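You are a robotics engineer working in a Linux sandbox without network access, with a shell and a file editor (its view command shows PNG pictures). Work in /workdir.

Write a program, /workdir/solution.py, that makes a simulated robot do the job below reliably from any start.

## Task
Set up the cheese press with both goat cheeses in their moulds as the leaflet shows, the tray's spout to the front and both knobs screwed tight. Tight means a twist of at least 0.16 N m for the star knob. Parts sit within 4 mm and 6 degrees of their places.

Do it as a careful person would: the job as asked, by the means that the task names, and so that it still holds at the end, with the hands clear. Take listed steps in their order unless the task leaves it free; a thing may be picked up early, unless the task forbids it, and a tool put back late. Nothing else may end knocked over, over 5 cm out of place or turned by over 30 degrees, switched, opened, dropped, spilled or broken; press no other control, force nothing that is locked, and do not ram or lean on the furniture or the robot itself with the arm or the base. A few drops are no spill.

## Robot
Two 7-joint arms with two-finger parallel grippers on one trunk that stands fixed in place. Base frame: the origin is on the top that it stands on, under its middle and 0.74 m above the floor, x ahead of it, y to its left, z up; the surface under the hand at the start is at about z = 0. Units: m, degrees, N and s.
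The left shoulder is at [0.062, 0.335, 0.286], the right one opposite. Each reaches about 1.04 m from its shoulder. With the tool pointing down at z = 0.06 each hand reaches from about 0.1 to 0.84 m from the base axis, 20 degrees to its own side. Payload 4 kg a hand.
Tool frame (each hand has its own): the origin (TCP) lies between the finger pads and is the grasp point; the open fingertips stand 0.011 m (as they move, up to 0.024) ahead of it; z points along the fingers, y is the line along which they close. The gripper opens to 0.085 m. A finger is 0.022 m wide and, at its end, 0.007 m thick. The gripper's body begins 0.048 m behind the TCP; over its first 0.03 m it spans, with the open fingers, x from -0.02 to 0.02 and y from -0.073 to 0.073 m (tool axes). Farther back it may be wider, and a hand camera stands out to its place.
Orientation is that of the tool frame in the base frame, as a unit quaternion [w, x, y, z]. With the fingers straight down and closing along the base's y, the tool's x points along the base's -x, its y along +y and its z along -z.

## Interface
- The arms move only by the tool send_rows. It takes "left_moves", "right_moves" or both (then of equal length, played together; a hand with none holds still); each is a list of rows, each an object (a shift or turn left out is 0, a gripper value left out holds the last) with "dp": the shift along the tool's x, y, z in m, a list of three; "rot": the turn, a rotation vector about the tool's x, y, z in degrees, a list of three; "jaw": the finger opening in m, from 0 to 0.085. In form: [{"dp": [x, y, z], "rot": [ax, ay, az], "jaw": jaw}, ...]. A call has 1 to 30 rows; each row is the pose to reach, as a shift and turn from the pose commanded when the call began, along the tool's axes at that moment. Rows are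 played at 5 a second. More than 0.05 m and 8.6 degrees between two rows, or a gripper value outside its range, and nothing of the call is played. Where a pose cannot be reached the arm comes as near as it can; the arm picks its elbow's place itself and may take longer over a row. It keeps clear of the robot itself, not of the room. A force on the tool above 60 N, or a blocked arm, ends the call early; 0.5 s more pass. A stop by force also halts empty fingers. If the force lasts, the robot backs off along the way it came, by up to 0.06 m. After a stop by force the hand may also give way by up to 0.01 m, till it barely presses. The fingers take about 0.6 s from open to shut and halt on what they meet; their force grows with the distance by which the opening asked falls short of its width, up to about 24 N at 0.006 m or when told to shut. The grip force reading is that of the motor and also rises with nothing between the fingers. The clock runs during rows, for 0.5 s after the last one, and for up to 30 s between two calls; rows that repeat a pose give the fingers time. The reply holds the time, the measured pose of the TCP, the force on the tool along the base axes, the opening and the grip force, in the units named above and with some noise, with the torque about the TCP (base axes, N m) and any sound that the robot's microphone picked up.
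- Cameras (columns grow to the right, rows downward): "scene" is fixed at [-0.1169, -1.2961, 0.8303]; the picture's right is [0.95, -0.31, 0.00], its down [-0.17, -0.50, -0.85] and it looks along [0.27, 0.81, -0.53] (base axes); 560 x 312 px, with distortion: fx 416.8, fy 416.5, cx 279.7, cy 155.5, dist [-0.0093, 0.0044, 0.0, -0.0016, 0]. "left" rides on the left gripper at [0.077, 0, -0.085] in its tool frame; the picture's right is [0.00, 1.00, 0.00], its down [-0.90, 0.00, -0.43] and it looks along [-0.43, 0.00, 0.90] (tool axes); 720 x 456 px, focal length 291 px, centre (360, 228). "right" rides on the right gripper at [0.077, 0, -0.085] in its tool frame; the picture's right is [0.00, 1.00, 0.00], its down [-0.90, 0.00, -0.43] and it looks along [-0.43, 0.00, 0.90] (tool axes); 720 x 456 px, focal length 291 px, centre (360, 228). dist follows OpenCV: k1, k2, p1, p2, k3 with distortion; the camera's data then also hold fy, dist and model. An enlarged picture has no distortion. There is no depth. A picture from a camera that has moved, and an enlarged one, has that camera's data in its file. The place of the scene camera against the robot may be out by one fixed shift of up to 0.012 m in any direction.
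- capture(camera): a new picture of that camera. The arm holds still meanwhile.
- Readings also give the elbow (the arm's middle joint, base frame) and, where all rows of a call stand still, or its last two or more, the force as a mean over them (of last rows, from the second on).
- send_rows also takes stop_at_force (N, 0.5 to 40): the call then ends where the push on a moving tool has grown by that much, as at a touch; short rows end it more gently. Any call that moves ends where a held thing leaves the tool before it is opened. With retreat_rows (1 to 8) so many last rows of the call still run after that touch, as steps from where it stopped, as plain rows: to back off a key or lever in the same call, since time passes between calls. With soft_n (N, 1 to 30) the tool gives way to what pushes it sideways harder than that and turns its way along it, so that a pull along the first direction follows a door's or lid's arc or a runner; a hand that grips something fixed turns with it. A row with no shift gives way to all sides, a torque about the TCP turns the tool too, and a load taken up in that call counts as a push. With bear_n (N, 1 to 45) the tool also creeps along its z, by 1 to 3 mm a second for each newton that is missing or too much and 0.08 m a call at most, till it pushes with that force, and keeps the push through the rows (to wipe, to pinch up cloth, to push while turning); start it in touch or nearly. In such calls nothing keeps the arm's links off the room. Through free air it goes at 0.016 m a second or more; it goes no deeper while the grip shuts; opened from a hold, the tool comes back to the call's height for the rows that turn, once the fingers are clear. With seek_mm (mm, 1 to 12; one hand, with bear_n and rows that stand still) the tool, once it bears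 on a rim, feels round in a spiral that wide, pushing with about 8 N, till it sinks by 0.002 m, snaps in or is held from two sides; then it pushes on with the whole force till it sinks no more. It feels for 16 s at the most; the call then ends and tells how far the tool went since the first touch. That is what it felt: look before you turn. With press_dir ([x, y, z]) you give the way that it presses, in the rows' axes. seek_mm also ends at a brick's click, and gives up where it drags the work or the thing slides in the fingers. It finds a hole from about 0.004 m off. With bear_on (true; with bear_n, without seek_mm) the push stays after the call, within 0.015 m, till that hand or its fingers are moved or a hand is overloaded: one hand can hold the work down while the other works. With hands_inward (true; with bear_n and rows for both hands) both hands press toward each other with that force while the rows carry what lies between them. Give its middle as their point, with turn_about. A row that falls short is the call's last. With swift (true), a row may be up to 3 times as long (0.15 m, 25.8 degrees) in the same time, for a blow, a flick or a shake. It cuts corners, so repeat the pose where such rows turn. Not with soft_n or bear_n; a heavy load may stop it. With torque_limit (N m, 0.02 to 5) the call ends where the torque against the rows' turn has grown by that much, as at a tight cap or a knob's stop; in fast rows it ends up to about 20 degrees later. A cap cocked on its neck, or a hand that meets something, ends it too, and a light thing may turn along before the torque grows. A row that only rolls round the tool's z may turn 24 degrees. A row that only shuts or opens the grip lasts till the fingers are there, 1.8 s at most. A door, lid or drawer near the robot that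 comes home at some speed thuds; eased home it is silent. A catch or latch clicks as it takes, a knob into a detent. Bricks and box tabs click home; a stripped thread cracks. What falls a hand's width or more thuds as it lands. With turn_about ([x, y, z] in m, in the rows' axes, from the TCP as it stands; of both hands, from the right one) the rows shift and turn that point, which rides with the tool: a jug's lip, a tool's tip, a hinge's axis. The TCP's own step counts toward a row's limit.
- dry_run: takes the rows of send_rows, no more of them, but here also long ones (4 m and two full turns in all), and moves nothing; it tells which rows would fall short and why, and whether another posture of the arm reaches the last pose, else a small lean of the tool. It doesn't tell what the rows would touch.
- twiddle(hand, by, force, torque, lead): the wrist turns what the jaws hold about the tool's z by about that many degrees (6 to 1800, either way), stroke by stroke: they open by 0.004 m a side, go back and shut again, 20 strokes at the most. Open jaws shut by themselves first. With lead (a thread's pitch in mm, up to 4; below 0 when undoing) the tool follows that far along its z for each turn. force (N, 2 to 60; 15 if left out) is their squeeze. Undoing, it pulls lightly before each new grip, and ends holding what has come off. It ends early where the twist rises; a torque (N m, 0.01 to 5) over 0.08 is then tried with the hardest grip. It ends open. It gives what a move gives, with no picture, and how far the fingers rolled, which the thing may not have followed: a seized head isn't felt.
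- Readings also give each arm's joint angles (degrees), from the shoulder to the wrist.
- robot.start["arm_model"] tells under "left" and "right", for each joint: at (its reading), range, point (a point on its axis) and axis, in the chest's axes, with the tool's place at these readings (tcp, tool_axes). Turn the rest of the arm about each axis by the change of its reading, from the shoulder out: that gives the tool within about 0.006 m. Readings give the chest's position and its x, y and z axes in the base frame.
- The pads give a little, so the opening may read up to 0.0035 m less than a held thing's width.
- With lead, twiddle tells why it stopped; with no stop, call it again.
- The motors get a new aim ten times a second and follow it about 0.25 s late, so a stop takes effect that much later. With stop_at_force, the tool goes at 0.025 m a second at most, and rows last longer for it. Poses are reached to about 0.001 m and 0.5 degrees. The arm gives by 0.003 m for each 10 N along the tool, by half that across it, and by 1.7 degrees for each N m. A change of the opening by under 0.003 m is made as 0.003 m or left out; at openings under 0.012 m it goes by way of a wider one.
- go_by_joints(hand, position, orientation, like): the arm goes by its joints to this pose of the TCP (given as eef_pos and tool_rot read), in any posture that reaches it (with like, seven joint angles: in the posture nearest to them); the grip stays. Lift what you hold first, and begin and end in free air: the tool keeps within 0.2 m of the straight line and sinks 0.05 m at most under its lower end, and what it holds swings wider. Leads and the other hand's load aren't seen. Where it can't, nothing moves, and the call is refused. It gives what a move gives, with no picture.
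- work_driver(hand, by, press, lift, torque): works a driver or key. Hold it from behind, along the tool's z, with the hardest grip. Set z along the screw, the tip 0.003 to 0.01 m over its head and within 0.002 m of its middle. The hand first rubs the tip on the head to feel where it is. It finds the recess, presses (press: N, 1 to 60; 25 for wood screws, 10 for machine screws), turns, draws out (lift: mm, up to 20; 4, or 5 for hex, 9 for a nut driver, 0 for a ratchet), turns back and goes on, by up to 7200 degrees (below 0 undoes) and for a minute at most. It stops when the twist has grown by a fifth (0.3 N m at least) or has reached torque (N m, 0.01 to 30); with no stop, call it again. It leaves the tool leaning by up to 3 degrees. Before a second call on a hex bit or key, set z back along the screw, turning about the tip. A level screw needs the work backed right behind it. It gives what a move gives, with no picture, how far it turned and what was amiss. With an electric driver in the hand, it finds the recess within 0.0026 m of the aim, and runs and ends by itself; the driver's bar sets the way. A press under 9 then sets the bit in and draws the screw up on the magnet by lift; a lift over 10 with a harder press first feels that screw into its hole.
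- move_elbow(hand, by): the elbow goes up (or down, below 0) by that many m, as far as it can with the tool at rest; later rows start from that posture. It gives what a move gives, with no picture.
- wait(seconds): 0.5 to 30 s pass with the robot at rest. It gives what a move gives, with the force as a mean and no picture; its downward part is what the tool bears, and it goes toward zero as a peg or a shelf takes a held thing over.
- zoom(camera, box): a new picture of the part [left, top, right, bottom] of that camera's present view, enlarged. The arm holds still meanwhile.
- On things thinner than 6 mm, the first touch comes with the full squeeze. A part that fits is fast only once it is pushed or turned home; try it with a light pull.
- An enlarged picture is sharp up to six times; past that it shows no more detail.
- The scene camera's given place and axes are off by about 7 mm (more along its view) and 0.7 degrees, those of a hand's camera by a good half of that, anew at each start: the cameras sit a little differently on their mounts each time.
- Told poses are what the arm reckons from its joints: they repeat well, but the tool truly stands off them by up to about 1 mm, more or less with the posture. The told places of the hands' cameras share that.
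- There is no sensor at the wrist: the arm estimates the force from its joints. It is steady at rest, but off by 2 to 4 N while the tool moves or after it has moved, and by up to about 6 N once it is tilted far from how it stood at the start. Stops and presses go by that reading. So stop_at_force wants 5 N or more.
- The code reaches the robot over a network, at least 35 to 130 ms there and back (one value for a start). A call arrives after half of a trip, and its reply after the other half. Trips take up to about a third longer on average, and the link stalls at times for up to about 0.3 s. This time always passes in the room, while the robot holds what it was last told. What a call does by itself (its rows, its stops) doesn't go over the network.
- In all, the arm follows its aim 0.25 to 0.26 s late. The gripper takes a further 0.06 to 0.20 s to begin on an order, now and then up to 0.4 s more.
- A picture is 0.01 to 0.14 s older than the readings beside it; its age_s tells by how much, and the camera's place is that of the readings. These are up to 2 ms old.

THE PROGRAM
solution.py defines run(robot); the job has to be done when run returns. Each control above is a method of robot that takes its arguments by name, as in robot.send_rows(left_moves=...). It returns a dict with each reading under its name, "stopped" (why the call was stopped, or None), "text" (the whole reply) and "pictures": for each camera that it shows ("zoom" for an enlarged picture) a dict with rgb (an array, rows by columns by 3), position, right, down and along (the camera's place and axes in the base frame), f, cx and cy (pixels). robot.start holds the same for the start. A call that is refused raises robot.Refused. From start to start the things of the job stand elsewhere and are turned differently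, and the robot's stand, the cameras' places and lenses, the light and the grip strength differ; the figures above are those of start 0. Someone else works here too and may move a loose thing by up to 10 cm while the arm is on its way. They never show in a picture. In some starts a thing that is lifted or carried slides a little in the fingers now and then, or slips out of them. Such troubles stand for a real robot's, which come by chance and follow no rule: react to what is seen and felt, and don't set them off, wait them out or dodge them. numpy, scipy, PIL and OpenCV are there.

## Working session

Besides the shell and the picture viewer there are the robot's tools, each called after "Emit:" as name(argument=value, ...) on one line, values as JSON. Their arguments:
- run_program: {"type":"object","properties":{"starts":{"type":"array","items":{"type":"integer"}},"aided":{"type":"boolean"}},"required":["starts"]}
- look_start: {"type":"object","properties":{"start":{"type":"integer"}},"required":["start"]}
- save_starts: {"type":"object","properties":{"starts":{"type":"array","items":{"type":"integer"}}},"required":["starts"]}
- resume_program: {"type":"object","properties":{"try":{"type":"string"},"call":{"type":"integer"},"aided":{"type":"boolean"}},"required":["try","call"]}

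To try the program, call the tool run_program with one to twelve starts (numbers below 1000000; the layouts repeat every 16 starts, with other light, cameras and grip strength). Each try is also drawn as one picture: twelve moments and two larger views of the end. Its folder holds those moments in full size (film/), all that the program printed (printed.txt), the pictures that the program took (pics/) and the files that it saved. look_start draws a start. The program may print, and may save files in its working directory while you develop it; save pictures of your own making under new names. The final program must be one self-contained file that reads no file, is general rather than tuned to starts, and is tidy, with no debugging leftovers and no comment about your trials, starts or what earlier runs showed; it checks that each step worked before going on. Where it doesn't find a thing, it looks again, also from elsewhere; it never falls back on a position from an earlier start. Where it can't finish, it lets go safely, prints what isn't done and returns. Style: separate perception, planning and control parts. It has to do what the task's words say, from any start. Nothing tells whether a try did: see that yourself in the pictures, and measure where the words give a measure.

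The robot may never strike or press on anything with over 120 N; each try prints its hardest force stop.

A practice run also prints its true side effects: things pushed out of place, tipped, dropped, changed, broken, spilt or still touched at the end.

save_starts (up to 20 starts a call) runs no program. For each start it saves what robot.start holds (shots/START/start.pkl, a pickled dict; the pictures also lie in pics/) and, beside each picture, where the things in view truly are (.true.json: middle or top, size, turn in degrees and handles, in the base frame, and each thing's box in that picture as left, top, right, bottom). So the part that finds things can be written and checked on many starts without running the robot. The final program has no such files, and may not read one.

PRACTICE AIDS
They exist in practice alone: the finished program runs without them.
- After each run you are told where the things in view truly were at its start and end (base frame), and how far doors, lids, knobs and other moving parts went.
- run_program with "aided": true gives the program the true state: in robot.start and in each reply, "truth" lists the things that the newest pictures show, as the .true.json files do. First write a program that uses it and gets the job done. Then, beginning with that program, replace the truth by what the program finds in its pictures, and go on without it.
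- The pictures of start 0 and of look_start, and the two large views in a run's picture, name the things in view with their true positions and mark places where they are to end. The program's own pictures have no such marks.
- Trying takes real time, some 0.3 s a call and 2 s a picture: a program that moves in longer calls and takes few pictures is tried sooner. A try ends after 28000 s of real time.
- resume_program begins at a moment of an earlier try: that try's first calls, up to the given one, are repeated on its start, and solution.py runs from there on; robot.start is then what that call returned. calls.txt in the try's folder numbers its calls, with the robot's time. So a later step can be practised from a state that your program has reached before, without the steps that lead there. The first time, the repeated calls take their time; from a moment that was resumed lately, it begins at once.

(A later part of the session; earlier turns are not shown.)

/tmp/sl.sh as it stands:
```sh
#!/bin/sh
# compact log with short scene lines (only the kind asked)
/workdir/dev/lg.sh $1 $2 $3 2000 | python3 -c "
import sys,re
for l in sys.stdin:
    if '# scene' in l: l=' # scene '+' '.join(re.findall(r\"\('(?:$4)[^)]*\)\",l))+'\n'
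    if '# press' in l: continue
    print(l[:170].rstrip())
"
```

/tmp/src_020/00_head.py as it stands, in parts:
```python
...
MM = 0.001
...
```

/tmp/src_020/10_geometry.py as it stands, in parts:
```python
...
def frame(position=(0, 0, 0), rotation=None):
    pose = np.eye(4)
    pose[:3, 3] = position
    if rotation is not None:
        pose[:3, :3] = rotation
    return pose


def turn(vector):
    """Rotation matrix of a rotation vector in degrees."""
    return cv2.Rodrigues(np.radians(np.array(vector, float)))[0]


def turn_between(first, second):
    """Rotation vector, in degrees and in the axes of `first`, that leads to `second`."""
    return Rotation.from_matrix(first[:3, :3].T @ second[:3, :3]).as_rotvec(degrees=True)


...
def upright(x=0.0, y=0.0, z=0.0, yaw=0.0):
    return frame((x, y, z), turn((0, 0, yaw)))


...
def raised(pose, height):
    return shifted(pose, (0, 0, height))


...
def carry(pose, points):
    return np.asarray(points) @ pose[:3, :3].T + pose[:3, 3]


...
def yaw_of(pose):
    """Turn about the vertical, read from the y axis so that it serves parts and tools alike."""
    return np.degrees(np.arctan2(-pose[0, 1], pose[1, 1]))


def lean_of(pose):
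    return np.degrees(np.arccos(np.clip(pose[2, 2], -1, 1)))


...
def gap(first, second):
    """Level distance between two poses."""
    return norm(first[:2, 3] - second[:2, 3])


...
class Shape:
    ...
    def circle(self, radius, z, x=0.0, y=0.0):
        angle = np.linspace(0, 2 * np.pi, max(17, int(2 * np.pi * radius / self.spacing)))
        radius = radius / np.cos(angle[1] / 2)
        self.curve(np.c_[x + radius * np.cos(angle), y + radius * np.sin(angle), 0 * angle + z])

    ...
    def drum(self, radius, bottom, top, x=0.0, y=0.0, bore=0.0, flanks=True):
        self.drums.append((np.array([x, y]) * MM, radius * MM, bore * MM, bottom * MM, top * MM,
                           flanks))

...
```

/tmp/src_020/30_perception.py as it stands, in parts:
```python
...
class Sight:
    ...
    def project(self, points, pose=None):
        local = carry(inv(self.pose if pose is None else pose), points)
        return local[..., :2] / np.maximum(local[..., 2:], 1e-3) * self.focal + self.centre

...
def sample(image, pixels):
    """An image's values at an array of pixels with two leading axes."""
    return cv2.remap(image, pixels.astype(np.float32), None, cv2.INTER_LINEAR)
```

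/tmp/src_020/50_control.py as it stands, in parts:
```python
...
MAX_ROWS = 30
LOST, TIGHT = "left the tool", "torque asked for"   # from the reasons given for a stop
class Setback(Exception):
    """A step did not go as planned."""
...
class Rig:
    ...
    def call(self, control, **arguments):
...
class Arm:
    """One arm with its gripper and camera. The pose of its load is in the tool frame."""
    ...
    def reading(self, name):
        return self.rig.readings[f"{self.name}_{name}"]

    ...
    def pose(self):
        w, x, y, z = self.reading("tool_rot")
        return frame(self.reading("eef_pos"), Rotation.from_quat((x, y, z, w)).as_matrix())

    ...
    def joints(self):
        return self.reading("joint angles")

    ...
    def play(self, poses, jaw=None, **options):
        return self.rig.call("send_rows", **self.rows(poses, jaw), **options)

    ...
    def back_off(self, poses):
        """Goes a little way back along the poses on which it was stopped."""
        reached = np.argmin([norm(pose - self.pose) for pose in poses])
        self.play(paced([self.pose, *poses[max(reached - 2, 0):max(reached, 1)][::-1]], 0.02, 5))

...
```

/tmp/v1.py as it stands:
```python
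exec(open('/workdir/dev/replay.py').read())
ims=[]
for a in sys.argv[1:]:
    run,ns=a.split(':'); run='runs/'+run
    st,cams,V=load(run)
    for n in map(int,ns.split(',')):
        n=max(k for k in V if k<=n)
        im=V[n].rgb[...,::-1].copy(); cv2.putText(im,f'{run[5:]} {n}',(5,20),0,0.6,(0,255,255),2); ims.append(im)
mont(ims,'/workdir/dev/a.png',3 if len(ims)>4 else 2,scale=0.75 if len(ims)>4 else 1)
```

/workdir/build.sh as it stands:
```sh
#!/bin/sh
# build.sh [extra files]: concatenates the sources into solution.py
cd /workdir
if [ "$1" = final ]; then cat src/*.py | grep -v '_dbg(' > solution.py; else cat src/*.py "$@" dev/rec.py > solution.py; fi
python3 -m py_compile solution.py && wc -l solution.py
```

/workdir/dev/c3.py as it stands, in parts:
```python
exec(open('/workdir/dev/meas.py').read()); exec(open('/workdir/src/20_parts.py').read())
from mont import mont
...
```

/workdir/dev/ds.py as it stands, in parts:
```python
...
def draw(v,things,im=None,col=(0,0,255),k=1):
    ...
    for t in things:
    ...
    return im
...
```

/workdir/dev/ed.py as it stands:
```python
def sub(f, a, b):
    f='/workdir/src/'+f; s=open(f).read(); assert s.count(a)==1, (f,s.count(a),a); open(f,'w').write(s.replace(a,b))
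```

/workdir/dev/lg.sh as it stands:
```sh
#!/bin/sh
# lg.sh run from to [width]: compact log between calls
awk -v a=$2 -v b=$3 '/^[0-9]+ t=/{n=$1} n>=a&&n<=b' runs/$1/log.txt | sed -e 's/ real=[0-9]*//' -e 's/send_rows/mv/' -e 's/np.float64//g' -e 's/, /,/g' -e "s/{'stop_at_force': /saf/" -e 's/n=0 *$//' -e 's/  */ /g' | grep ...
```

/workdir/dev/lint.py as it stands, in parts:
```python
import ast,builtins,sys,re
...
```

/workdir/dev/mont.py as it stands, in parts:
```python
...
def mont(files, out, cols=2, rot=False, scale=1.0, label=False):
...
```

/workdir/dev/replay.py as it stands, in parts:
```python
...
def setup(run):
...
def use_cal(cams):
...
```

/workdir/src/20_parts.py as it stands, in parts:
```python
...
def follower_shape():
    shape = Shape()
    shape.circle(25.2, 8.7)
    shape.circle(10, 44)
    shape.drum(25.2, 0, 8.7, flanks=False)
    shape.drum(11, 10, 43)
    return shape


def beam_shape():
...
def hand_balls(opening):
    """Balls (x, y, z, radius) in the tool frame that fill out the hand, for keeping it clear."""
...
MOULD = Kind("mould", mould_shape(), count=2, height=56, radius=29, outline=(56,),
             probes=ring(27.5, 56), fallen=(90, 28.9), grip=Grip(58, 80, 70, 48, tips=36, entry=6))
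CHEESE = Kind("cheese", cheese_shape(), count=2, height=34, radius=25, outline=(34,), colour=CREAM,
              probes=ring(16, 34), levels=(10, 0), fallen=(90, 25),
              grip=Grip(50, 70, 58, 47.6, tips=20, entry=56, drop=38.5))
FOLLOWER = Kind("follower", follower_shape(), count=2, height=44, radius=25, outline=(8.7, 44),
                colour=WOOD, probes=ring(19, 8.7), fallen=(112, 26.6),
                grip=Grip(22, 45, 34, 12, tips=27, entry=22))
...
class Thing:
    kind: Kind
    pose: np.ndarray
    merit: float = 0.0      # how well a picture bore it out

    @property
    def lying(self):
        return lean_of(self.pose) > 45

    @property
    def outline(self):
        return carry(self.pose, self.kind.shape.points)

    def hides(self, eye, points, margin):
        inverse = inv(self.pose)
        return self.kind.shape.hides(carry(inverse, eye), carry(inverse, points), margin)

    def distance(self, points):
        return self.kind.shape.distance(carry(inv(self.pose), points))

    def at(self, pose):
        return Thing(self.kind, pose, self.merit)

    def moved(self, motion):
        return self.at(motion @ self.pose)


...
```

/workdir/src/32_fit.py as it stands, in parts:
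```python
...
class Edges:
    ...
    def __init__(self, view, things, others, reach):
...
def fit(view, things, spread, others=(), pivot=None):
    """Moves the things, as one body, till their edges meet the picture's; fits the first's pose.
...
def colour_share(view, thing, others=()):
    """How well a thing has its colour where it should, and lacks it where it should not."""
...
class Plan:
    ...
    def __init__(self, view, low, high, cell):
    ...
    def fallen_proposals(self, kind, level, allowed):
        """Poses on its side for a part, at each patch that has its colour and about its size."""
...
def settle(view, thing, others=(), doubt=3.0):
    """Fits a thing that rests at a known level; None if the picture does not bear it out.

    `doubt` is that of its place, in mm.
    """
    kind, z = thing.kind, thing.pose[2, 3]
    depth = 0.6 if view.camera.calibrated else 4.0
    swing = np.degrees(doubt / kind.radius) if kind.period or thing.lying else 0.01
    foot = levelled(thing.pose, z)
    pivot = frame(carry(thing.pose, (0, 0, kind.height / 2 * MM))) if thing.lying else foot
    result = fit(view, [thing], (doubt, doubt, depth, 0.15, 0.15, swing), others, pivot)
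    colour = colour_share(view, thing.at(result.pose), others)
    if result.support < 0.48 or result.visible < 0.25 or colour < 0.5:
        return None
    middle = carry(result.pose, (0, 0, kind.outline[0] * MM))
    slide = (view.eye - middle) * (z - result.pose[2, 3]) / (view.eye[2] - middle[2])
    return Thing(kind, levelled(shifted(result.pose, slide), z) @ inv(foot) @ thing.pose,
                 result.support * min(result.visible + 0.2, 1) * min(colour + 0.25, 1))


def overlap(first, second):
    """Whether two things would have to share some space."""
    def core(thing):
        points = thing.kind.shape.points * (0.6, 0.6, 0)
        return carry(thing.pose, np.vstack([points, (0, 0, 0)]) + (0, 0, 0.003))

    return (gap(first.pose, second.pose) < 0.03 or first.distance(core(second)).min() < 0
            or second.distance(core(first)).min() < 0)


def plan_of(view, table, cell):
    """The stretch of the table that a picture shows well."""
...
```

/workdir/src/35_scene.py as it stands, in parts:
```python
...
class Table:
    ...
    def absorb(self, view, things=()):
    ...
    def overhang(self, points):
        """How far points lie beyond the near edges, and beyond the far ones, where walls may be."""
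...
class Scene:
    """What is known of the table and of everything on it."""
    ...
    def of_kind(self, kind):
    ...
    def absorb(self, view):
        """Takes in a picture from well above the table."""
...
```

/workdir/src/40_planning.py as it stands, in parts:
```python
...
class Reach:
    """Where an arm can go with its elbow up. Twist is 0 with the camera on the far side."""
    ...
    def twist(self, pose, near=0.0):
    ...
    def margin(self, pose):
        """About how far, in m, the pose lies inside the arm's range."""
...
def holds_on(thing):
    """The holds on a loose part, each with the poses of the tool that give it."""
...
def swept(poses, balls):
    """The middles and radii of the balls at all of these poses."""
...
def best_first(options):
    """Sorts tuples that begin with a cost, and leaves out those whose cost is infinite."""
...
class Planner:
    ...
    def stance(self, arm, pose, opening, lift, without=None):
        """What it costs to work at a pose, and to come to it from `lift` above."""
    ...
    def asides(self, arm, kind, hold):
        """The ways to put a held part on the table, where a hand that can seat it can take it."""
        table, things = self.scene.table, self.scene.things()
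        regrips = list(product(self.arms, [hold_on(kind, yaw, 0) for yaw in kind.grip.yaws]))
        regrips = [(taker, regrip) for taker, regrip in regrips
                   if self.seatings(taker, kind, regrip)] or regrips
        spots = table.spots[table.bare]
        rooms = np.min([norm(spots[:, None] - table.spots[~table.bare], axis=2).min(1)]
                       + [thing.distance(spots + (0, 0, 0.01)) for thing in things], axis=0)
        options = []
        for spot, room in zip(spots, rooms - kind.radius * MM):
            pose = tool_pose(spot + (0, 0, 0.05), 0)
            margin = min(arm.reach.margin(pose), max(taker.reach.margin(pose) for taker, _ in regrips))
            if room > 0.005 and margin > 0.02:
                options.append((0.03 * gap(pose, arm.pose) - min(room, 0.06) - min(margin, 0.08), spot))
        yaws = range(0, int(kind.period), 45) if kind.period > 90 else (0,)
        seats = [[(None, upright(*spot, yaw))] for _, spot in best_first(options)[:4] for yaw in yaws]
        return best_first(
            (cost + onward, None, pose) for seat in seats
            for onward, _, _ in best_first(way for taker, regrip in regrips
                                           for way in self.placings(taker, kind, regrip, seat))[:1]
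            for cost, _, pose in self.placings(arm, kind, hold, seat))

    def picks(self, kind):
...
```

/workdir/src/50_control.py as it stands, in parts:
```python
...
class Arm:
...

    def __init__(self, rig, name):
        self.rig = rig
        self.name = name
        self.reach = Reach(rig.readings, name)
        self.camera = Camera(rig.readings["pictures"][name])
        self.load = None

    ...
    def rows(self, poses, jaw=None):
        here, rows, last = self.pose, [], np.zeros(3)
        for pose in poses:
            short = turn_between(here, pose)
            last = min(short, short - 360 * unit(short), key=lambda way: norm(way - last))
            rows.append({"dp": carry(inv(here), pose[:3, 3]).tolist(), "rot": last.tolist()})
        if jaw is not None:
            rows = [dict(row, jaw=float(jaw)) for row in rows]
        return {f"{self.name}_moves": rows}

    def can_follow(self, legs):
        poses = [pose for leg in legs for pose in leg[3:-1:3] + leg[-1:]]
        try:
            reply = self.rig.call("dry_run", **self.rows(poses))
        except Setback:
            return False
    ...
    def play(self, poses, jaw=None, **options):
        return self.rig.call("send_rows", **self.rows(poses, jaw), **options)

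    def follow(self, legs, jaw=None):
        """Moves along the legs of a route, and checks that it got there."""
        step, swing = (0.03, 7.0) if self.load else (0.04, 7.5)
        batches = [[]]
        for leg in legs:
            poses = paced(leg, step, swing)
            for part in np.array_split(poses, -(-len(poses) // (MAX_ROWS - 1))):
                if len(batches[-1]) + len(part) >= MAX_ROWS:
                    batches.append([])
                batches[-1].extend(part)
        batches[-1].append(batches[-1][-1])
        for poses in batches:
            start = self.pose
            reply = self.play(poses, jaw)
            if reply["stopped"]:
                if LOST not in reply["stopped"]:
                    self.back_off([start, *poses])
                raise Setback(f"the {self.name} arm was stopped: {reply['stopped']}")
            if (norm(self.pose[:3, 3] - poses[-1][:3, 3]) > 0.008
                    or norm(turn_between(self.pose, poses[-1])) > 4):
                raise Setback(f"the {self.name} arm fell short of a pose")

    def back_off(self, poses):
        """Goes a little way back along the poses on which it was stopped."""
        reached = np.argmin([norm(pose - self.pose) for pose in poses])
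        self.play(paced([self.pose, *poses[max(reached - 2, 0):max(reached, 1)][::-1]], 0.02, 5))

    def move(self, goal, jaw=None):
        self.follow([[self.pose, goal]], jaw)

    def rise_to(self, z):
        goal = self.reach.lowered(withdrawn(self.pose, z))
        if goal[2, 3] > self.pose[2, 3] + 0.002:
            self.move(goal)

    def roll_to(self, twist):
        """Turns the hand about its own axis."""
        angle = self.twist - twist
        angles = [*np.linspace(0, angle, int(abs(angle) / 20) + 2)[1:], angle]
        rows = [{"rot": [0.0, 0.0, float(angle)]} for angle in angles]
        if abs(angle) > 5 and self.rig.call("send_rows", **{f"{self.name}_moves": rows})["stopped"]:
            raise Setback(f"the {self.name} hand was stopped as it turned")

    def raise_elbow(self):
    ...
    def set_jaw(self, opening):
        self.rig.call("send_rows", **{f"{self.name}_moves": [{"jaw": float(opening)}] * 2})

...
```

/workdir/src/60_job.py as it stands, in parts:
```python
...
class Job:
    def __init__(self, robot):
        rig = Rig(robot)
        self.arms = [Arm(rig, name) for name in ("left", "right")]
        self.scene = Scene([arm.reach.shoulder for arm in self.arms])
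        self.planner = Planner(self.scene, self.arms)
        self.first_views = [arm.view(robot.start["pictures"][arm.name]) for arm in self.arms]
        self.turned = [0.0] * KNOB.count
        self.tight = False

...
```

View /workdir/dev/a.png

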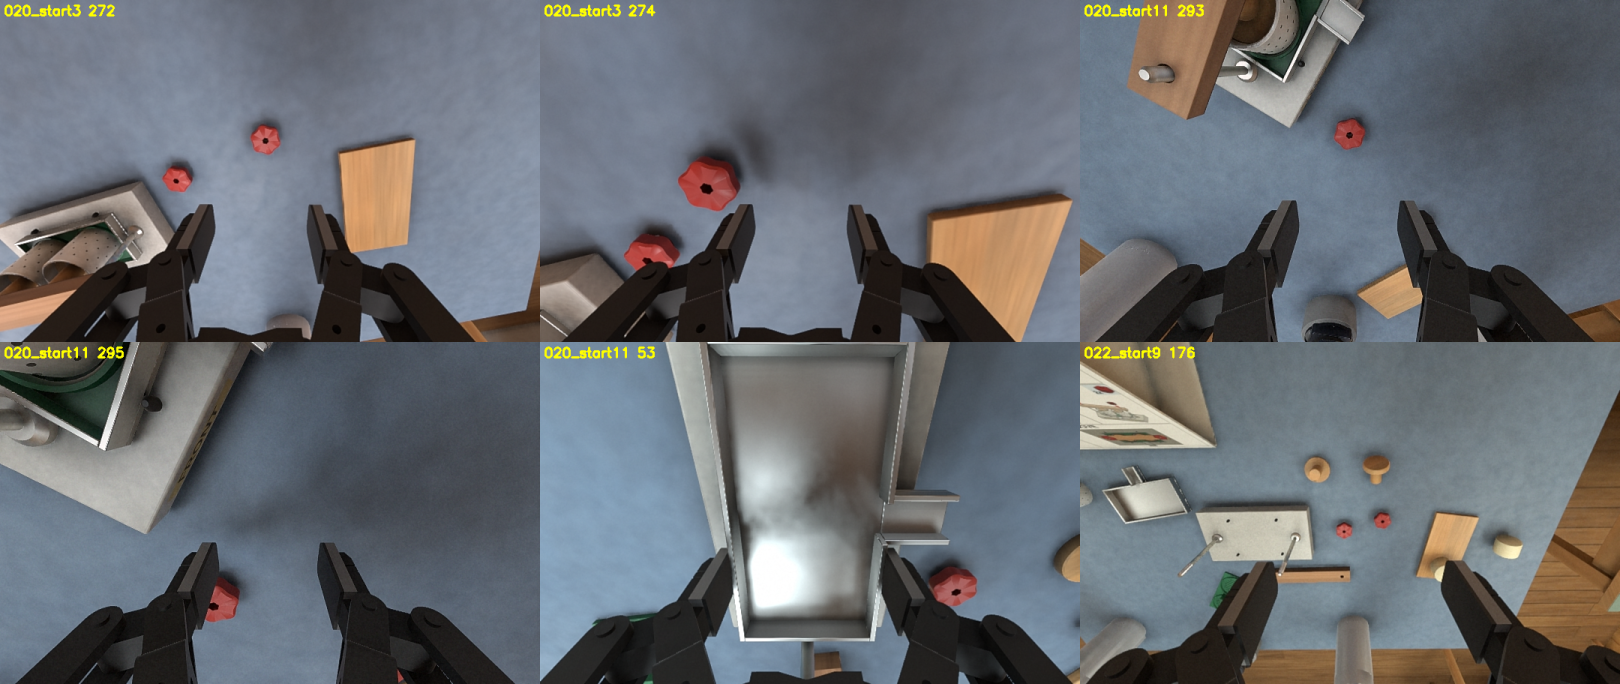

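```bash
cd /workdir && cat > /tmp/e.py <<'E'
exec(open('/workdir/dev/ed.py').read())
sub('20_parts.py','''    @property
    def outline(self):
''','''    @property
    def middle(self):
        return frame(carry(self.pose, (0, 0, self.kind.height / 2 * MM)))

    @property
    def outline(self):
''')
sub('32_fit.py','''    pivot = frame(carry(thing.pose, (0, 0, kind.height / 2 * MM))) if thing.lying else foot
''','''    pivot = thing.middle if thing.lying else foot
''')
sub('32_fit.py','''    colour = colour_share(view, thing.at(result.pose), others)
    if result.support < 0.48''','''    colour = colour_share(view, thing.at(result.pose), others)
    if thing.lying and thing.merit and result.support > 0.6:  # its ends lie in the shade
        colour = max(colour, 0.6)
    if result.support < 0.48''')
sub('32_fit.py','''    return (gap(first.pose, second.pose) < 0.03 or first.distance(core(second)).min() < 0
''','''    return (gap(first.middle, second.middle) < 0.03 or first.distance(core(second)).min() < 0
''')
sub('50_control.py','''    def __init__(self, rig, name):
        self.rig = rig
        self.name = name
        self.reach = Reach(rig.readings, name)
''','''    def __init__(self, rig, name, reach, table):
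        self.rig = rig
        self.name = name
        self.reach = reach
        self.table = table
''')
sub('50_control.py','''        for poses in batches:
            start = self.pose
            reply = self.play(poses, jaw)
            if reply["stopped"]:
                if LOST not in reply["stopped"]:
                    self.back_off([start, *poses])
                raise Setback(f"the {self.name} arm was stopped: {reply['stopped']}")
            if (norm(self.pose[:3, 3] - poses[-1][:3, 3]) > 0.008
                    or norm(turn_between(self.pose, poses[-1])) > 4):
                raise Setback(f"the {self.name} arm fell short of a pose")
''','''        for poses in batches:
            while poses:
                turning = max(norm(turn_between(self.pose, pose)) for pose in poses) > 15
                count = self.mind_elbow() if turning else MAX_ROWS
                self.pass_through(poses[:count], jaw)
                poses = poses[count:]

    def mind_elbow(self):
        """Keeps an elbow that swings out off the walls; gives the number of rows safe to play."""
        def room(point):
            return -self.table.overhang(np.array([point]))[1, 0]

        if room(self.reach.shoulder) > self.reach.upper + 0.03:
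            return MAX_ROWS
        if room(self.reading("elbow")) < 0.16 and 20 < abs(self.joints[2]) < 160:
            self.rig.call("move_elbow", hand=self.name, by=0.3)
        return int(np.clip(room(self.reading("elbow")) / 0.05, 3, MAX_ROWS))

    def pass_through(self, poses, jaw):
        start = self.pose
        stopped = self.play(poses, jaw)["stopped"]
        if stopped:
            if LOST not in stopped:
                self.back_off([start, *poses])
            raise Setback(f"the {self.name} arm was stopped: {stopped}")
        if (norm(self.pose[:3, 3] - poses[-1][:3, 3]) > 0.008
                or norm(turn_between(self.pose, poses[-1])) > 4):
            raise Setback(f"the {self.name} arm fell short of a pose")
''')
sub('50_control.py','''        angle = self.twist - twist
        angles = [*np.linspace(0, angle, int(abs(angle) / 20) + 2)[1:], angle]
        rows = [{"rot": [0.0, 0.0, float(angle)]} for angle in angles]
        if abs(angle) > 5 and self.rig.call("send_rows", **{f"{self.name}_moves": rows})["stopped"]:
            raise Setback(f"the {self.name} hand was stopped as it turned")
''','''        rest = self.twist - twist
        while abs(rest) > 5:
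            angle = np.sign(rest) * min(abs(rest), 20 * self.mind_elbow())
            angles = [*np.linspace(0, angle, int(abs(angle) / 20) + 2)[1:], angle]
            if self.send([{"rot": [0.0, 0.0, float(angle)]} for angle in angles])["stopped"]:
                raise Setback(f"the {self.name} hand was stopped as it turned")
            rest -= angle
''')
sub('50_control.py','''        return {f"{self.name}_moves": rows}

    def can_follow(self, legs):
        poses = [pose for leg in legs for pose in leg[3:-1:3] + leg[-1:]]
        try:
            reply = self.rig.call("dry_run", **self.rows(poses))
''','''        return rows

    def send(self, rows, control="send_rows", **options):
        return self.rig.call(control, **{f"{self.name}_moves": rows}, **options)

    def can_follow(self, legs):
        poses = [pose for leg in legs for pose in leg[3:-1:3] + leg[-1:]]
        try:
            reply = self.send(self.rows(poses), "dry_run")
''')
sub('50_control.py','''self.rig.call("send_rows", **self.rows(poses, jaw), **options)''','''self.send(self.rows(poses, jaw), **options)''')
sub('50_control.py','''self.rig.call("send_rows", **{f"{self.name}_moves": [{"jaw": float(opening)}] * 2})''','''self.send([{"jaw": float(opening)}] * 2)''')
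sub('60_job.py','''        self.arms = [Arm(rig, name) for name in ("left", "right")]
        self.scene = Scene([arm.reach.shoulder for arm in self.arms])
''','''        reaches = {name: Reach(robot.start, name) for name in ("left", "right")}
        self.scene = Scene([reach.shoulder for reach in reaches.values()])
        self.arms = [Arm(rig, name, reach, self.scene.table) for name, reach in reaches.items()]
''')
sub('40_planning.py','''                options.append((0.03 * gap(pose, arm.pose) - min(room, 0.06) - min(margin, 0.08), spot))
        yaws = range(0, int(kind.period), 45) if kind.period > 90 else (0,)
        seats = [[(None, upright(*spot, yaw))] for _, spot in best_first(options)[:4] for yaw in yaws]
''','''                options.append((0.03 * gap(pose, arm.pose) - min(room, 0.06) - min(margin, 0.08)
                                + 0.4 * max(0.18 - spot[0], 0), spot))
        chosen = []
        for _, spot in best_first(options):
            if len(chosen) < 5 and all(norm(spot - other) > 0.05 for other in chosen):
                chosen.append(spot)
        yaws = range(0, int(kind.period), 45) if kind.period > 90 else (0,)
        seats = [[(None, upright(*spot, yaw))] for spot in chosen for yaw in yaws]
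''')
E
python3 /tmp/e.py; cat > /tmp/v4.py <<'E'
exec(open('/workdir/dev/replay.py').read())
_d=_dbg
def _dbg(*a): pass
st,cams,V,arms,sc,P=setup('runs/022_start9'); use_cal(cams)
for k in sorted(V)[:8]: sc.absorb(V[k])
sc.upset=True; sc.loose=[t for t in sc.loose if t.kind is not FOLLOWER]
n=max(k for k in V if k<=176); sc.absorb(V[n])
print([(t.lying,(t.pose[:3,3]*1000).round(),round(t.merit,2)) for t in sc.of_kind(FOLLOWER)])
t=[t for t in sc.of_kind(FOLLOWER) if t.lying][0]
a=arms[1]
for hold,poses in holds_on(t):
    p=poses[0]; balls=hand_balls(.045); pts,r=swept([p],balls)
    print(round(lean_of(p)),round(a.reach.twist(p)),round(a.reach.margin(p),3),round(a.reach.margin(raised(p,.05)),3),round((pts[:,2]-r).min(),4),P.stance(a,p,.045,.05,t))
im=draw(V[n],[t],k=3); u=(V[n].project(t.middle[:3,3])*3).astype(int); cv2.imwrite('dev/a.png',im[u[1]-150:u[1]+150,u[0]-200:u[0]+200])
E
python3 /tmp/v4.py
```

```text
[(np.False_, array([ 528., -261.,    0.]), np.float64(0.75))]Traceback (most recent call last):
  File "/tmp/v4.py", line 9, in <module>
    t=[t for t in sc.of_kind(FOLLOWER) if t.lying][0]
      ~~~~~~~~~~~~~~~~~~~~~~~~~~~~~~~~~~~~~~~~~~~~^^^
IndexError: list index out of range
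```

```bash
cd /workdir && cat > /tmp/v4.py <<'E'
exec(open('/workdir/dev/replay.py').read())
_d=_dbg
def _dbg(*a): pass
st,cams,V,arms,sc,P=setup('runs/022_start9'); use_cal(cams)
for k in sorted(V)[:8]: sc.absorb(V[k])
ims=[]
for n in [k for k in sorted(V) if 168<k<200]:
    v=V[n]; plan=plan_of(v,sc.table,0.003)
    props=[p for p in plan.fallen_proposals(FOLLOWER,0,np.ones(plan.spots.shape[:2],bool)) if norm(p[:2,3]-(.54,-.375))<0.06]
    res=[]
    for p in props:
        t=Thing(FOLLOWER,p); r=fit(v,[t],(4,4,.6,.15,.15,9),[],t.middle); res.append((r.support,r.visible,colour_share(v,t.at(r.pose)),yaw_of(r.pose),r))
    res.sort(key=lambda x:-x[0]); print(n,v.hand,len(props),[np.round(x[:4],2) for x in res[:2]])
    u=(v.project(np.array([.535,-.375,.02]))*3).astype(int)
    if 150<u[1]<1200 and 200<u[0]<1950:
        im=draw(v,[Thing(FOLLOWER,res[0][4].pose)] if res else [],k=3); ims.append(im[u[1]-150:u[1]+150,u[0]-200:u[0]+200])
mont(ims,'dev/a.png',3)
t=Thing(FOLLOWER,upright(.554,-.375,0,-179)@frame((0,0,.0266),turn((0,112,0))))
sc.loose=[x for x in sc.loose if x.kind is not FOLLOWER]
a=arms[1]
for hold,poses in holds_on(t):
    p=poses[0]; balls=hand_balls(.045); pts,r=swept([p],balls)
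    print(round(lean_of(p)),round(a.reach.twist(p)),round(a.reach.margin(p),3),round(a.reach.margin(raised(p,.05)),3),round((pts[:,2]-r).min(),4),P.stance(a,p,.045,.05,t))
E
python3 /tmp/v4.py
```

```text
172 right 18 [array([   0.49,    1.  ,    0.86, -179.48]), array([   0.49,    1.  ,    0.89, -173.93])]
176 right 18 [array([   0.51,    1.  ,    0.71, -175.65]), array([   0.5 ,    1.  ,    0.71, -176.15])]
179 left 0 []
182 right 0 []
185 right 18 [array([   0.47,    1.  ,    0.51, -175.86]), array([   0.47,    1.  ,    0.52, -176.1 ])]
188 left 0 []
191 right 0 []
194 left 0 []
197 left 0 []
113 18 -0.017 -0.045 0.0056 inf
123 15 -0.022 -0.038 0.006 inf
133 13 -0.004 -0.008 0.0067 inf
113 -162 -0.017 -0.045 -0.031 inf
123 -165 -0.022 -0.038 -0.0064 inf
133 -167 -0.004 -0.008 0.0067 inf
```

View /workdir/dev/a.png

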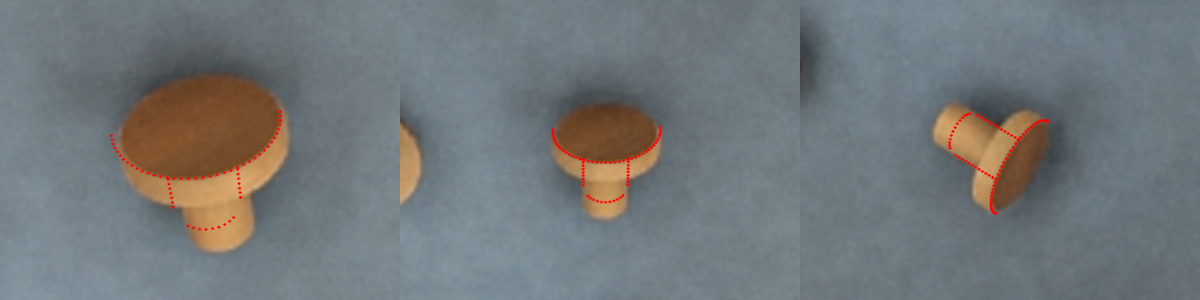

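```bash
cd /workdir && cat > /tmp/e.py <<'E'
exec(open('/workdir/dev/ed.py').read())
sub('20_parts.py','''    shape.drum(11, 10, 43)
''','''    shape.drum(11, 10, 43)
    shape.spacing = 3.0
    shape.circle(25.2, 0)
''')
E
python3 /tmp/e.py; python3 /tmp/v4.py | head -5; sed -i 's/^      try:$/      try:\n        if any(a.load for a in job.arms): break/' /tmp/exp.py; ./build.sh /tmp/exp.py; python3 dev/lint.py
```

```text
172 right 18 [array([   0.64,    1.  ,    1.  , -176.51]), array([   0.64,    1.  ,    1.  , -176.17])]
176 right 18 [array([   0.74,    1.  ,    1.  , -176.79]), array([   0.73,    1.  ,    1.  , -176.63])]
179 left 0 []
182 right 0 []
185 right 18 [array([   0.7 ,    1.  ,    1.  , -176.42]), array([   0.7 ,    1.  ,    1.  , -176.25])]
2288 solution.py
undefined set()
unused []
attrs? ['append', 'pop', 'remove', 'update']
```

Emit:
run_program(starts=[0,6,7,10,13,5], aided=true)

```text
start 0: the program ran to its end; ended at 364 s after 175 calls; force stops 0; side effects: press follower is still touched; picture: runs/023_start0/film.png
truly, at the start (base frame, m): press base middle [0.321, -0.188, 0.076], turned 87.0 degrees; whey tray middle [0.406, 0.039, 0.009], turned -100.0 degrees; drain plate middle [0.495, -0.209, 0.014], turned -12.0 degrees; cheese mould middle [0.209, 0.083, 0.028], turned 110.0 degrees; fresh goat cheese middle [0.186, -0.569, 0.027], turned -97.0 degrees; wooden follower middle [0.384, -0.409, 0.022], turned 27.0 degrees; cheese mould middle [0.289, 0.177, 0.028], turned -61.0 degrees; fresh goat cheese middle [0.3, -0.602, 0.027], turned -97.0 degrees; wooden follower middle [0.506, -0.45, 0.022], turned 32.0 degrees; press beam middle [0.127, -0.19, 0.009], turned -144.0 degrees; star knob middle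 [0.286, -0.401, 0.009], turned 161.0 degrees; star knob middle [0.202, -0.454, 0.009], turned -115.0 degrees; leaflet middle [0.612, 0.147, 0.133], turned -87.0 degrees
truly, at the end (base frame, m): press base middle [0.321, -0.188, 0.076], turned 87.0 degrees; whey tray middle [0.406, 0.039, 0.009], turned -100.0 degrees; drain plate middle [0.495, -0.209, 0.014], turned -12.0 degrees; cheese mould middle [0.601, -0.352, 0.028], turned 47.0 degrees; fresh goat cheese middle [0.186, -0.569, 0.027], turned -97.0 degrees; wooden follower middle [0.384, -0.409, 0.022], turned 27.0 degrees; cheese mould middle [0.289, 0.177, 0.028], turned -61.0 degrees; fresh goat cheese middle [0.3, -0.602, 0.027], turned -97.0 degrees; wooden follower middle [0.411, 0.034, 0.196], turned 104.0 degrees; press beam middle [0.127, -0.19, 0.009], turned -144.0 degrees; star knob middle [0.286, -0.401, 0.009], turned 161.0 degrees; star knob middle [0.202, -0.454, 0.009], turned -115.0 degrees; small cheese board middle [0.255, -0.597, 0.005], turned -97.0 degrees; leaflet middle [0.612, 0.147, 0.133], turned -87.0 degrees
mould stood [(False, 0.69), (False, 0.8)]
outer cheese no cheese was found within reach
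follower there is no room to put the follower down
setbacks: ['94:cheese is no longer there', '116:no cheese was found within reach', '119:no cheese was found within reach', '121:no cheese was found within reach', '129:follower is no longer there', '170:there is no room to put follower down', '173:there is no room to put follower down']

start 6: the program ran to its end; ended at 352 s after 205 calls; force stops 0; side effects: press follower is still touched; picture: runs/023_start6/film.png
truly, at the start (base frame, m): press base middle [0.392, 0.122, 0.076], turned -133.0 degrees; whey tray middle [0.567, 0.244, 0.009], turned -139.0 degrees; drain plate middle [0.475, 0.417, 0.014], turned -39.0 degrees; cheese mould middle [0.624, 0.472, 0.028], turned -130.0 degrees; wooden follower middle [0.268, -0.196, 0.022], turned -139.0 degrees; cheese mould middle [0.692, 0.378, 0.028], turned 179.0 degrees; fresh goat cheese middle [0.121, -0.169, 0.027], turned -142.0 degrees; wooden follower middle [0.527, 0.08, 0.022], turned 46.0 degrees; press beam middle [0.322, 0.287, 0.009], turned -161.0 degrees; star knob middle [0.204, 0.042, 0.009], turned -137.0 degrees; star knob middle [0.212, -0.104, 0.009], turned -164.0 degrees
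truly, at the end (base frame, m): press base middle [0.392, 0.122, 0.076], turned -133.0 degrees; whey tray middle [0.567, 0.244, 0.009], turned -139.0 degrees; drain plate middle [0.475, 0.417, 0.014], turned -39.0 degrees; cheese mould middle [0.624, 0.472, 0.028], turned -130.0 degrees; fresh goat cheese middle [0.509, -0.229, 0.017], turned 19.0 degrees; wooden follower middle [0.228, -0.081, 0.198], turned 32.0 degrees; cheese mould middle [0.361, 0.549, 0.028], turned -71.0 degrees; fresh goat cheese middle [0.121, -0.169, 0.027], turned -142.0 degrees; wooden follower middle [0.527, 0.08, 0.022], turned 46.0 degrees; press beam middle [0.322, 0.287, 0.009], turned -161.0 degrees; star knob middle [0.204, 0.042, 0.009], turned -137.0 degrees; star knob middle [0.212, -0.104, 0.009], turned -164.0 degrees; small cheese board middle [0.094, -0.134, 0.005], turned -142.0 degrees
mould stood [(False, 0.69), (False, 0.74)]
cheese stood [(False, 0.73), (False, 0.81)]
follower there is no room to put the follower down
setbacks: ['204:there is no room to put follower down', '205:there is no room to put follower down']

start 7: the program ran to its end; ended at 329 s after 176 calls; force stops 0; side effects: press follower is still touched; picture: runs/023_start7/film.png
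truly, at the start (base frame, m): press base middle [0.235, -0.158, 0.076], turned -110.0 degrees; whey tray middle [0.405, 0.05, 0.009], turned -89.0 degrees; drain plate middle [0.174, 0.077, 0.014], turned 96.0 degrees; cheese mould middle [0.28, 0.209, 0.028], turned 109.0 degrees; fresh goat cheese middle [0.369, -0.566, 0.027], turned -111.0 degrees; wooden follower middle [0.501, -0.321, 0.022], turned -159.0 degrees; cheese mould middle [0.294, 0.096, 0.028], turned -9.0 degrees; fresh goat cheese middle [0.453, -0.598, 0.027], turned -111.0 degrees; wooden follower middle [0.448, -0.412, 0.022], turned -166.0 degrees; press beam middle [0.415, -0.223, 0.009], turned 87.0 degrees; star knob middle [0.306, -0.363, 0.009], turned -29.0 degrees; star knob middle [0.22, -0.405, 0.009], turned -103.0 degrees; leaflet middle [0.6, 0.183, 0.133], turned -93.0 degrees; small cheese board middle [0.411, -0.582, 0.005], turned -111.0 degrees
truly, at the end (base frame, m): press base middle [0.235, -0.158, 0.076], turned -110.0 degrees; whey tray middle [0.405, 0.05, 0.009], turned -89.0 degrees; drain plate middle [0.174, 0.077, 0.014], turned 96.0 degrees; cheese mould middle [0.28, 0.209, 0.028], turned 109.0 degrees; fresh goat cheese middle [0.3, -0.74, 0.017], turned 138.0 degrees; wooden follower middle [0.497, -0.329, 0.196], turned -134.0 degrees; cheese mould middle [0.63, -0.321, 0.028], turned -51.0 degrees; fresh goat cheese middle [0.453, -0.598, 0.027], turned -111.0 degrees; wooden follower middle [0.448, -0.412, 0.022], turned -166.0 degrees; press beam middle [0.415, -0.223, 0.009], turned 87.0 degrees; star knob middle [0.306, -0.363, 0.009], turned -29.0 degrees; star knob middle [0.22, -0.405, 0.009], turned -103.0 degrees; small cheese board middle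 [0.411, -0.582, 0.005], turned -111.0 degrees
mould stood [(False, 0.68), (False, 0.77)]
cheese stood [(False, 0.65), (False, 0.68)]
follower there is no room to put the follower down
setbacks: ['175:there is no room to put follower down', '176:there is no room to put follower down']

start 10: the program ran to its end; ended at 307 s after 167 calls; force stops 0; side effects: press follower is still touched; picture: runs/023_start10/film.png
truly, at the start (base frame, m): press base middle [0.571, -0.203, 0.076], turned 179.0 degrees; whey tray middle [0.494, -0.008, 0.009], turned 76.0 degrees; drain plate middle [0.225, 0.171, 0.014], turned 119.0 degrees; cheese mould middle [0.343, 0.201, 0.028], turned -80.0 degrees; fresh goat cheese middle [0.308, -0.546, 0.027], turned 29.0 degrees; wooden follower middle [0.31, -0.369, 0.022], turned -164.0 degrees; cheese mould middle [0.457, 0.247, 0.028], turned -36.0 degrees; fresh goat cheese middle [0.38, -0.593, 0.027], turned -112.0 degrees; wooden follower middle [0.569, -0.374, 0.022], turned -159.0 degrees; press beam middle [0.251, -0.042, 0.009], turned -26.0 degrees; star knob middle [0.272, -0.241, 0.009], turned 42.0 degrees; star knob middle [0.406, -0.375, 0.009], turned -104.0 degrees; leaflet middle [0.697, 0.161, 0.133], turned -86.0 degrees
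truly, at the end (base frame, m): press base middle [0.571, -0.203, 0.076], turned 179.0 degrees; whey tray middle [0.494, -0.008, 0.009], turned 76.0 degrees; drain plate middle [0.225, 0.171, 0.014], turned 119.0 degrees; cheese mould middle [0.36, 0.069, 0.028], turned 44.0 degrees; fresh goat cheese middle [0.452, -0.71, 0.017], turned -61.0 degrees; wooden follower middle [0.294, -0.547, 0.195], turned -49.0 degrees; cheese mould middle [0.457, 0.247, 0.028], turned -36.0 degrees; fresh goat cheese middle [0.38, -0.593, 0.027], turned -112.0 degrees; wooden follower middle [0.569, -0.374, 0.022], turned -159.0 degrees; press beam middle [0.251, -0.042, 0.009], turned -26.0 degrees; star knob middle [0.272, -0.241, 0.009], turned 42.0 degrees; star knob middle [0.406, -0.375, 0.009], turned -104.0 degrees; small cheese board middle [0.338, -0.576, 0.005], turned -112.0 degrees; leaflet middle [0.697, 0.161, 0.133], turned -86.0 degrees
mould stood [(False, 0.73), (False, 0.75)]
cheese stood [(False, 0.72), (False, 0.78)]
follower there is no room to put the follower down
setbacks: ['43:mould is no longer there', '166:there is no room to put follower down', '167:there is no room to put follower down']

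start 13: the program ran to its end; ended at 330 s after 172 calls; force stops 0; side effects: none; picture: runs/023_start13/film.png
truly, at the start (base frame, m): press base middle [0.555, -0.217, 0.076], turned -71.0 degrees; whey tray middle [0.453, 0.047, 0.009], turned 50.0 degrees; drain plate middle [0.18, 0.082, 0.014], turned -91.0 degrees; cheese mould middle [0.217, 0.226, 0.028], turned -85.0 degrees; wooden follower middle [0.155, -0.212, 0.022], turned 70.0 degrees; cheese mould middle [0.435, 0.194, 0.028], turned -91.0 degrees; fresh goat cheese middle [0.308, -0.538, 0.027], turned -58.0 degrees; wooden follower middle [0.492, -0.423, 0.022], turned 108.0 degrees; press beam middle [0.262, -0.125, 0.009], turned 78.0 degrees; star knob middle [0.343, -0.308, 0.009], turned 41.0 degrees; star knob middle [0.296, -0.395, 0.009], turned 36.0 degrees; leaflet middle [0.688, 0.174, 0.133], turned -82.0 degrees; small cheese board middle [0.27, -0.562, 0.005], turned -58.0 degrees
truly, at the end (base frame, m): press base middle [0.555, -0.217, 0.076], turned -71.0 degrees; whey tray middle [0.453, 0.047, 0.009], turned 50.0 degrees; drain plate middle [0.18, 0.082, 0.014], turned -91.0 degrees; cheese mould middle [0.217, 0.226, 0.028], turned -85.0 degrees; fresh goat cheese middle [0.232, -0.587, 0.027], turned -58.0 degrees; wooden follower middle [0.155, -0.212, 0.022], turned 70.0 degrees; cheese mould middle [0.481, 0.43, 0.028], turned -79.0 degrees; fresh goat cheese middle [0.308, -0.538, 0.027], turned -58.0 degrees; wooden follower middle [0.528, -0.438, 0.018], turned -81.0 degrees; press beam middle [0.262, -0.125, 0.009], turned 78.0 degrees; star knob middle [0.391, -0.229, 0.009], turned 30.0 degrees; star knob middle [0.296,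 -0.395, 0.009], turned 36.0 degrees; leaflet middle [0.688, 0.174, 0.133], turned -82.0 degrees; small cheese board middle [0.27, -0.562, 0.005], turned -58.0 degrees
mould stood [(False, 0.71), (False, 0.73)]
outer cheese no cheese was found within reach
follower no follower was found within reach
knob stood [(False, 0.87), (False, 0.82)]
setbacks: ['52:mould is not in fingers as it should be', '83:no cheese was found within reach', '83:no cheese was found within reach', '83:no cheese was found within reach', '83:no cheese was found within reach', '118:no follower was found within reach', '130:no follower was found within reach']

start 5: the program ran to its end; ended at 475 s after 257 calls; force stops 0; side effects: none; picture: runs/023_start5/film.png
truly, at the start (base frame, m): press base middle [0.391, -0.144, 0.076], turned 94.0 degrees; whey tray middle [0.488, 0.105, 0.009], turned -77.0 degrees; drain plate middle [0.249, 0.102, 0.014], turned 124.0 degrees; cheese mould middle [0.26, 0.242, 0.028], turned -86.0 degrees; fresh goat cheese middle [0.366, -0.619, 0.027], turned -36.0 degrees; wooden follower middle [0.603, -0.426, 0.022], turned 20.0 degrees; cheese mould middle [0.467, 0.252, 0.028], turned -68.0 degrees; fresh goat cheese middle [0.444, -0.557, 0.027], turned -58.0 degrees; wooden follower middle [0.411, -0.319, 0.022], turned 165.0 degrees; press beam middle [0.163, -0.151, 0.009], turned 107.0 degrees; star knob middle [0.258, -0.272, 0.009], turned -145.0 degrees; star knob middle [0.422, -0.45, 0.009], turned -29.0 degrees; leaflet middle [0.684, 0.118, 0.133], turned -92.0 degrees
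truly, at the end (base frame, m): press base middle [0.391, -0.144, 0.076], turned 94.0 degrees; whey tray middle [0.488, 0.105, 0.009], turned -77.0 degrees; drain plate middle [0.249, 0.102, 0.014], turned 124.0 degrees; cheese mould middle [0.26, 0.242, 0.028], turned -86.0 degrees; fresh goat cheese middle [0.45, -0.711, 0.017], turned 71.0 degrees; wooden follower middle [0.603, -0.426, 0.022], turned 20.0 degrees; cheese mould middle [0.511, 0.369, 0.028], turned 171.0 degrees; fresh goat cheese middle [0.444, -0.557, 0.027], turned -58.0 degrees; wooden follower middle [0.571, -0.259, 0.022], turned 116.0 degrees; press beam middle [0.163, -0.151, 0.009], turned 107.0 degrees; star knob middle [0.258, -0.272, 0.009], turned -145.0 degrees; star knob middle [0.391, -0.411, 0.009], turned 0.0 degrees; small cheese board middle [0.406, -0.582, 0.005], turned -58.0 degrees; leaflet middle [0.684, 0.118, 0.133], turned -92.0 degrees
mould stood [(False, 0.73), (False, 0.8)]
cheese stood [(False, 0.73), (False, 0.8)]
follower stood [(False, 0.72), (False, 0.73)]
knob stood [(False, 0.87), (False, 0.83)]
setbacks: ['112:cheese is no longer there']
```

```bash
cd /workdir && python3 /tmp/v1.py 023_start5:112 023_start0:94,129 023_start10:43 023_start13:52,100; /tmp/sl.sh 023_start13 44 56 moul | sed -e 's/F=.*j=/j=/' ; /tmp/sl.sh 023_start5 104 116 chee | grep '#';  /tmp/sl.sh 023_start7 160 176 foll | sed -e 's/F=.*j=/j=/' | tail
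```

```text
44 t=103.3 capture l
 # scene ('moul',440,197,0,0.72) ('moul',219,230,0,0.64)
45 t=106.5 mv l n=8 p=[436.1,190.1,72.9] j=[64,47,20,112,39,47,38]
46 t=106.5 capture l
 # settle mould 0.43 [436.8 196.9 0. ] -0.0 [-3.4 -0.1]
47 t=107.7 mv l n=2 p=[432.0,188.3,73.9] j=[65,46,20,112,39,47,38]
48 t=110.8 mv l n=11 saf8} p=[432.7,190.1,40.6] j=[65,51,20,112,40,43,34]
49 t=111.8 mv l n=2 p=[432.7,189.7,41.2] j=[65,51,20,112,40,44,35]
50 t=113.2 mv l n=2 p=[432.7,189.7,41.2] j=[65,51,20,112,40,44,35]
51 t=114.5 mv l n=3 p=[433.1,189.8,66.6] j=[65,48,21,112,38,46,39]
52 t=114.5 capture l
 # held mould [0.4,0.57,0.55] 0.75 0.09 [ 2. -0.32 -1.81] [ 0.17 1.9 -0.28]
 # SETBACK the mould is not in the fingers as it should be
53 t=117.3 mv l n=10 p=[357.4,57.7,218.8] j=[76,36,14,91,28,82,46]
55 t=122.5 mv l n=18 p=[348.1,356.8,215.6] j=[-26,27,19,112,-36,85,158]
56 t=125.4 mv l n=11 p=[330.9,173.1,44.9] j=[-26,50,-17,134,-67,34,176]
 # scene ('chee',443,-564,0,0.71) ('chee',363,-622,0,0.66)
 # no way right False [ 562. -445. 192.] 42
 # no way right False [ 527. -418. 192.] 50
 # scene ('chee',445,-562,0,0.62) ('chee',366,-617,0,0.68)
 # SETBACK the cheese is no longer there
 # scene ('chee',443,-557,0,0.73) ('chee',365,-618,0,0.63)
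170 t=318.2 mv r n=2 p=[608.6,-421.5,77.8] j=[53,71,74,122,59,-28,-126]
171 t=321.8 mv r n=15 saf8} p=[609.1,-422.0,27.8] j=[52,80,72,121,51,-32,-126]
172 t=322.8 mv r n=2 p=[609.1,-422.0,27.9] j=[52,80,72,121,51,-32,-126]
173 t=324.1 mv r n=2 p=[608.9,-421.9,26.7] j=[52,80,72,121,50,-32,-126]
174 t=325.3 mv r n=3 p=[608.6,-421.7,52.4] j=[52,76,74,122,55,-31,-126]
175 t=325.3 capture r
 # held follower [0.44,0.6,0.6] 0.86 1.0 [ 0.35 -0.09 0.07] [ 0. 1.75 -0.01]
 # SETBACK there is no room to put the follower down
176 t=328.7 mv r n=10 p=[483.3,-317.1,204.6] j=[72,24,52,132,66,25,-125]
 # SETBACK there is no room to put the follower down
```

View /workdir/dev/a.png

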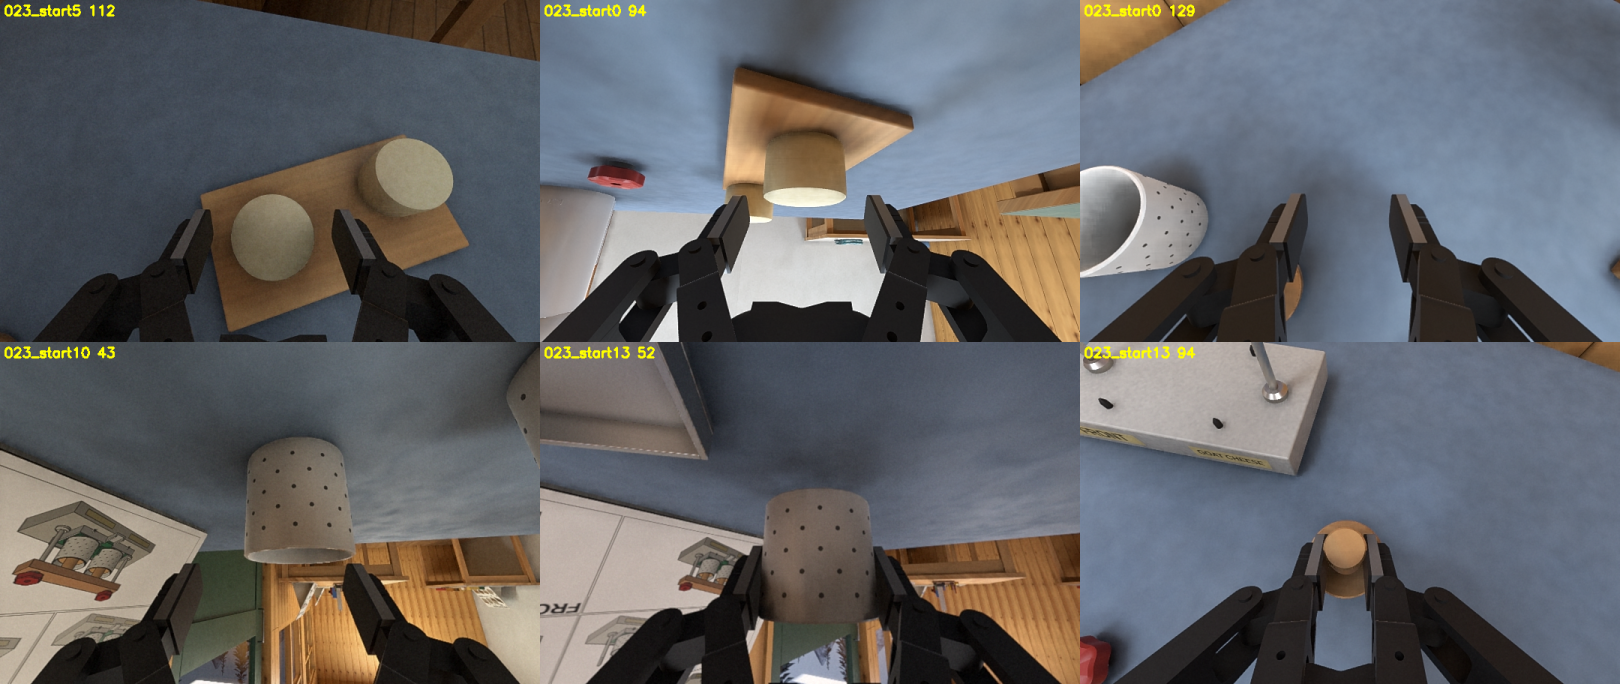

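```bash
cd /workdir && cat > /tmp/v2.py <<'E'
exec(open('/workdir/dev/replay.py').read())
ims=[]
for run,n1,kind,xyz in (('023_start5',112,CHEESE,(445,-562,10)),('023_start5',112,CHEESE,(366,-617,10)),('023_start0',94,CHEESE,(186,-569,10)),('023_start0',94,CHEESE,(300,-602,10)),('023_start10',43,MOULD,(343,201,0))):
    st,cams,V,arms,sc,P=setup('runs/'+run); use_cal(cams)
    t=Thing(kind,upright(*np.array(xyz)*MM),0.6); v=V[n1]
    r=fit(v,[t],(3,3,.6,.15,.15,.01),[])
    p=carry(r.pose,np.array(kind.probes)*MM)
    print('   ',round(r.support,2),round(r.visible,2),colour_share(v,t.at(r.pose)),sample(v.tint,v.project(p)[None])[0].mean(0), settle(v,t) is not None,(r.pose[:3,3]/MM), v.grain)
    im=draw(v,[t],k=2); draw(v,[t.at(r.pose)],im,(0,255,0),2); ims.append(im[250:800,470:1000])
mont(ims,'/workdir/dev/a.png',3)
E
python3 /tmp/v2.py
```

```text
    0.88 1.0 1.0 [0.59 0.08 0.24] True [ 443.83 -557.16    9.67] 0.013583165
    0.65 1.0 1.0 [0.51 0.07 0.57] True [ 365.75 -618.07    9.47] 0.013583165
    0.62 0.66 0.0 [ 0.44  0.03 -0.35] False [ 185.09 -568.8     9.15] 0.005017968
    0.6 1.0 0.5 [0.42 0.05 0.5 ] True [ 300.83 -602.19    9.43] 0.005017968
    0.73 0.06 0.0 [0. 0. 0.] False [341.9  202.66   0.15] 0.009903094
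```

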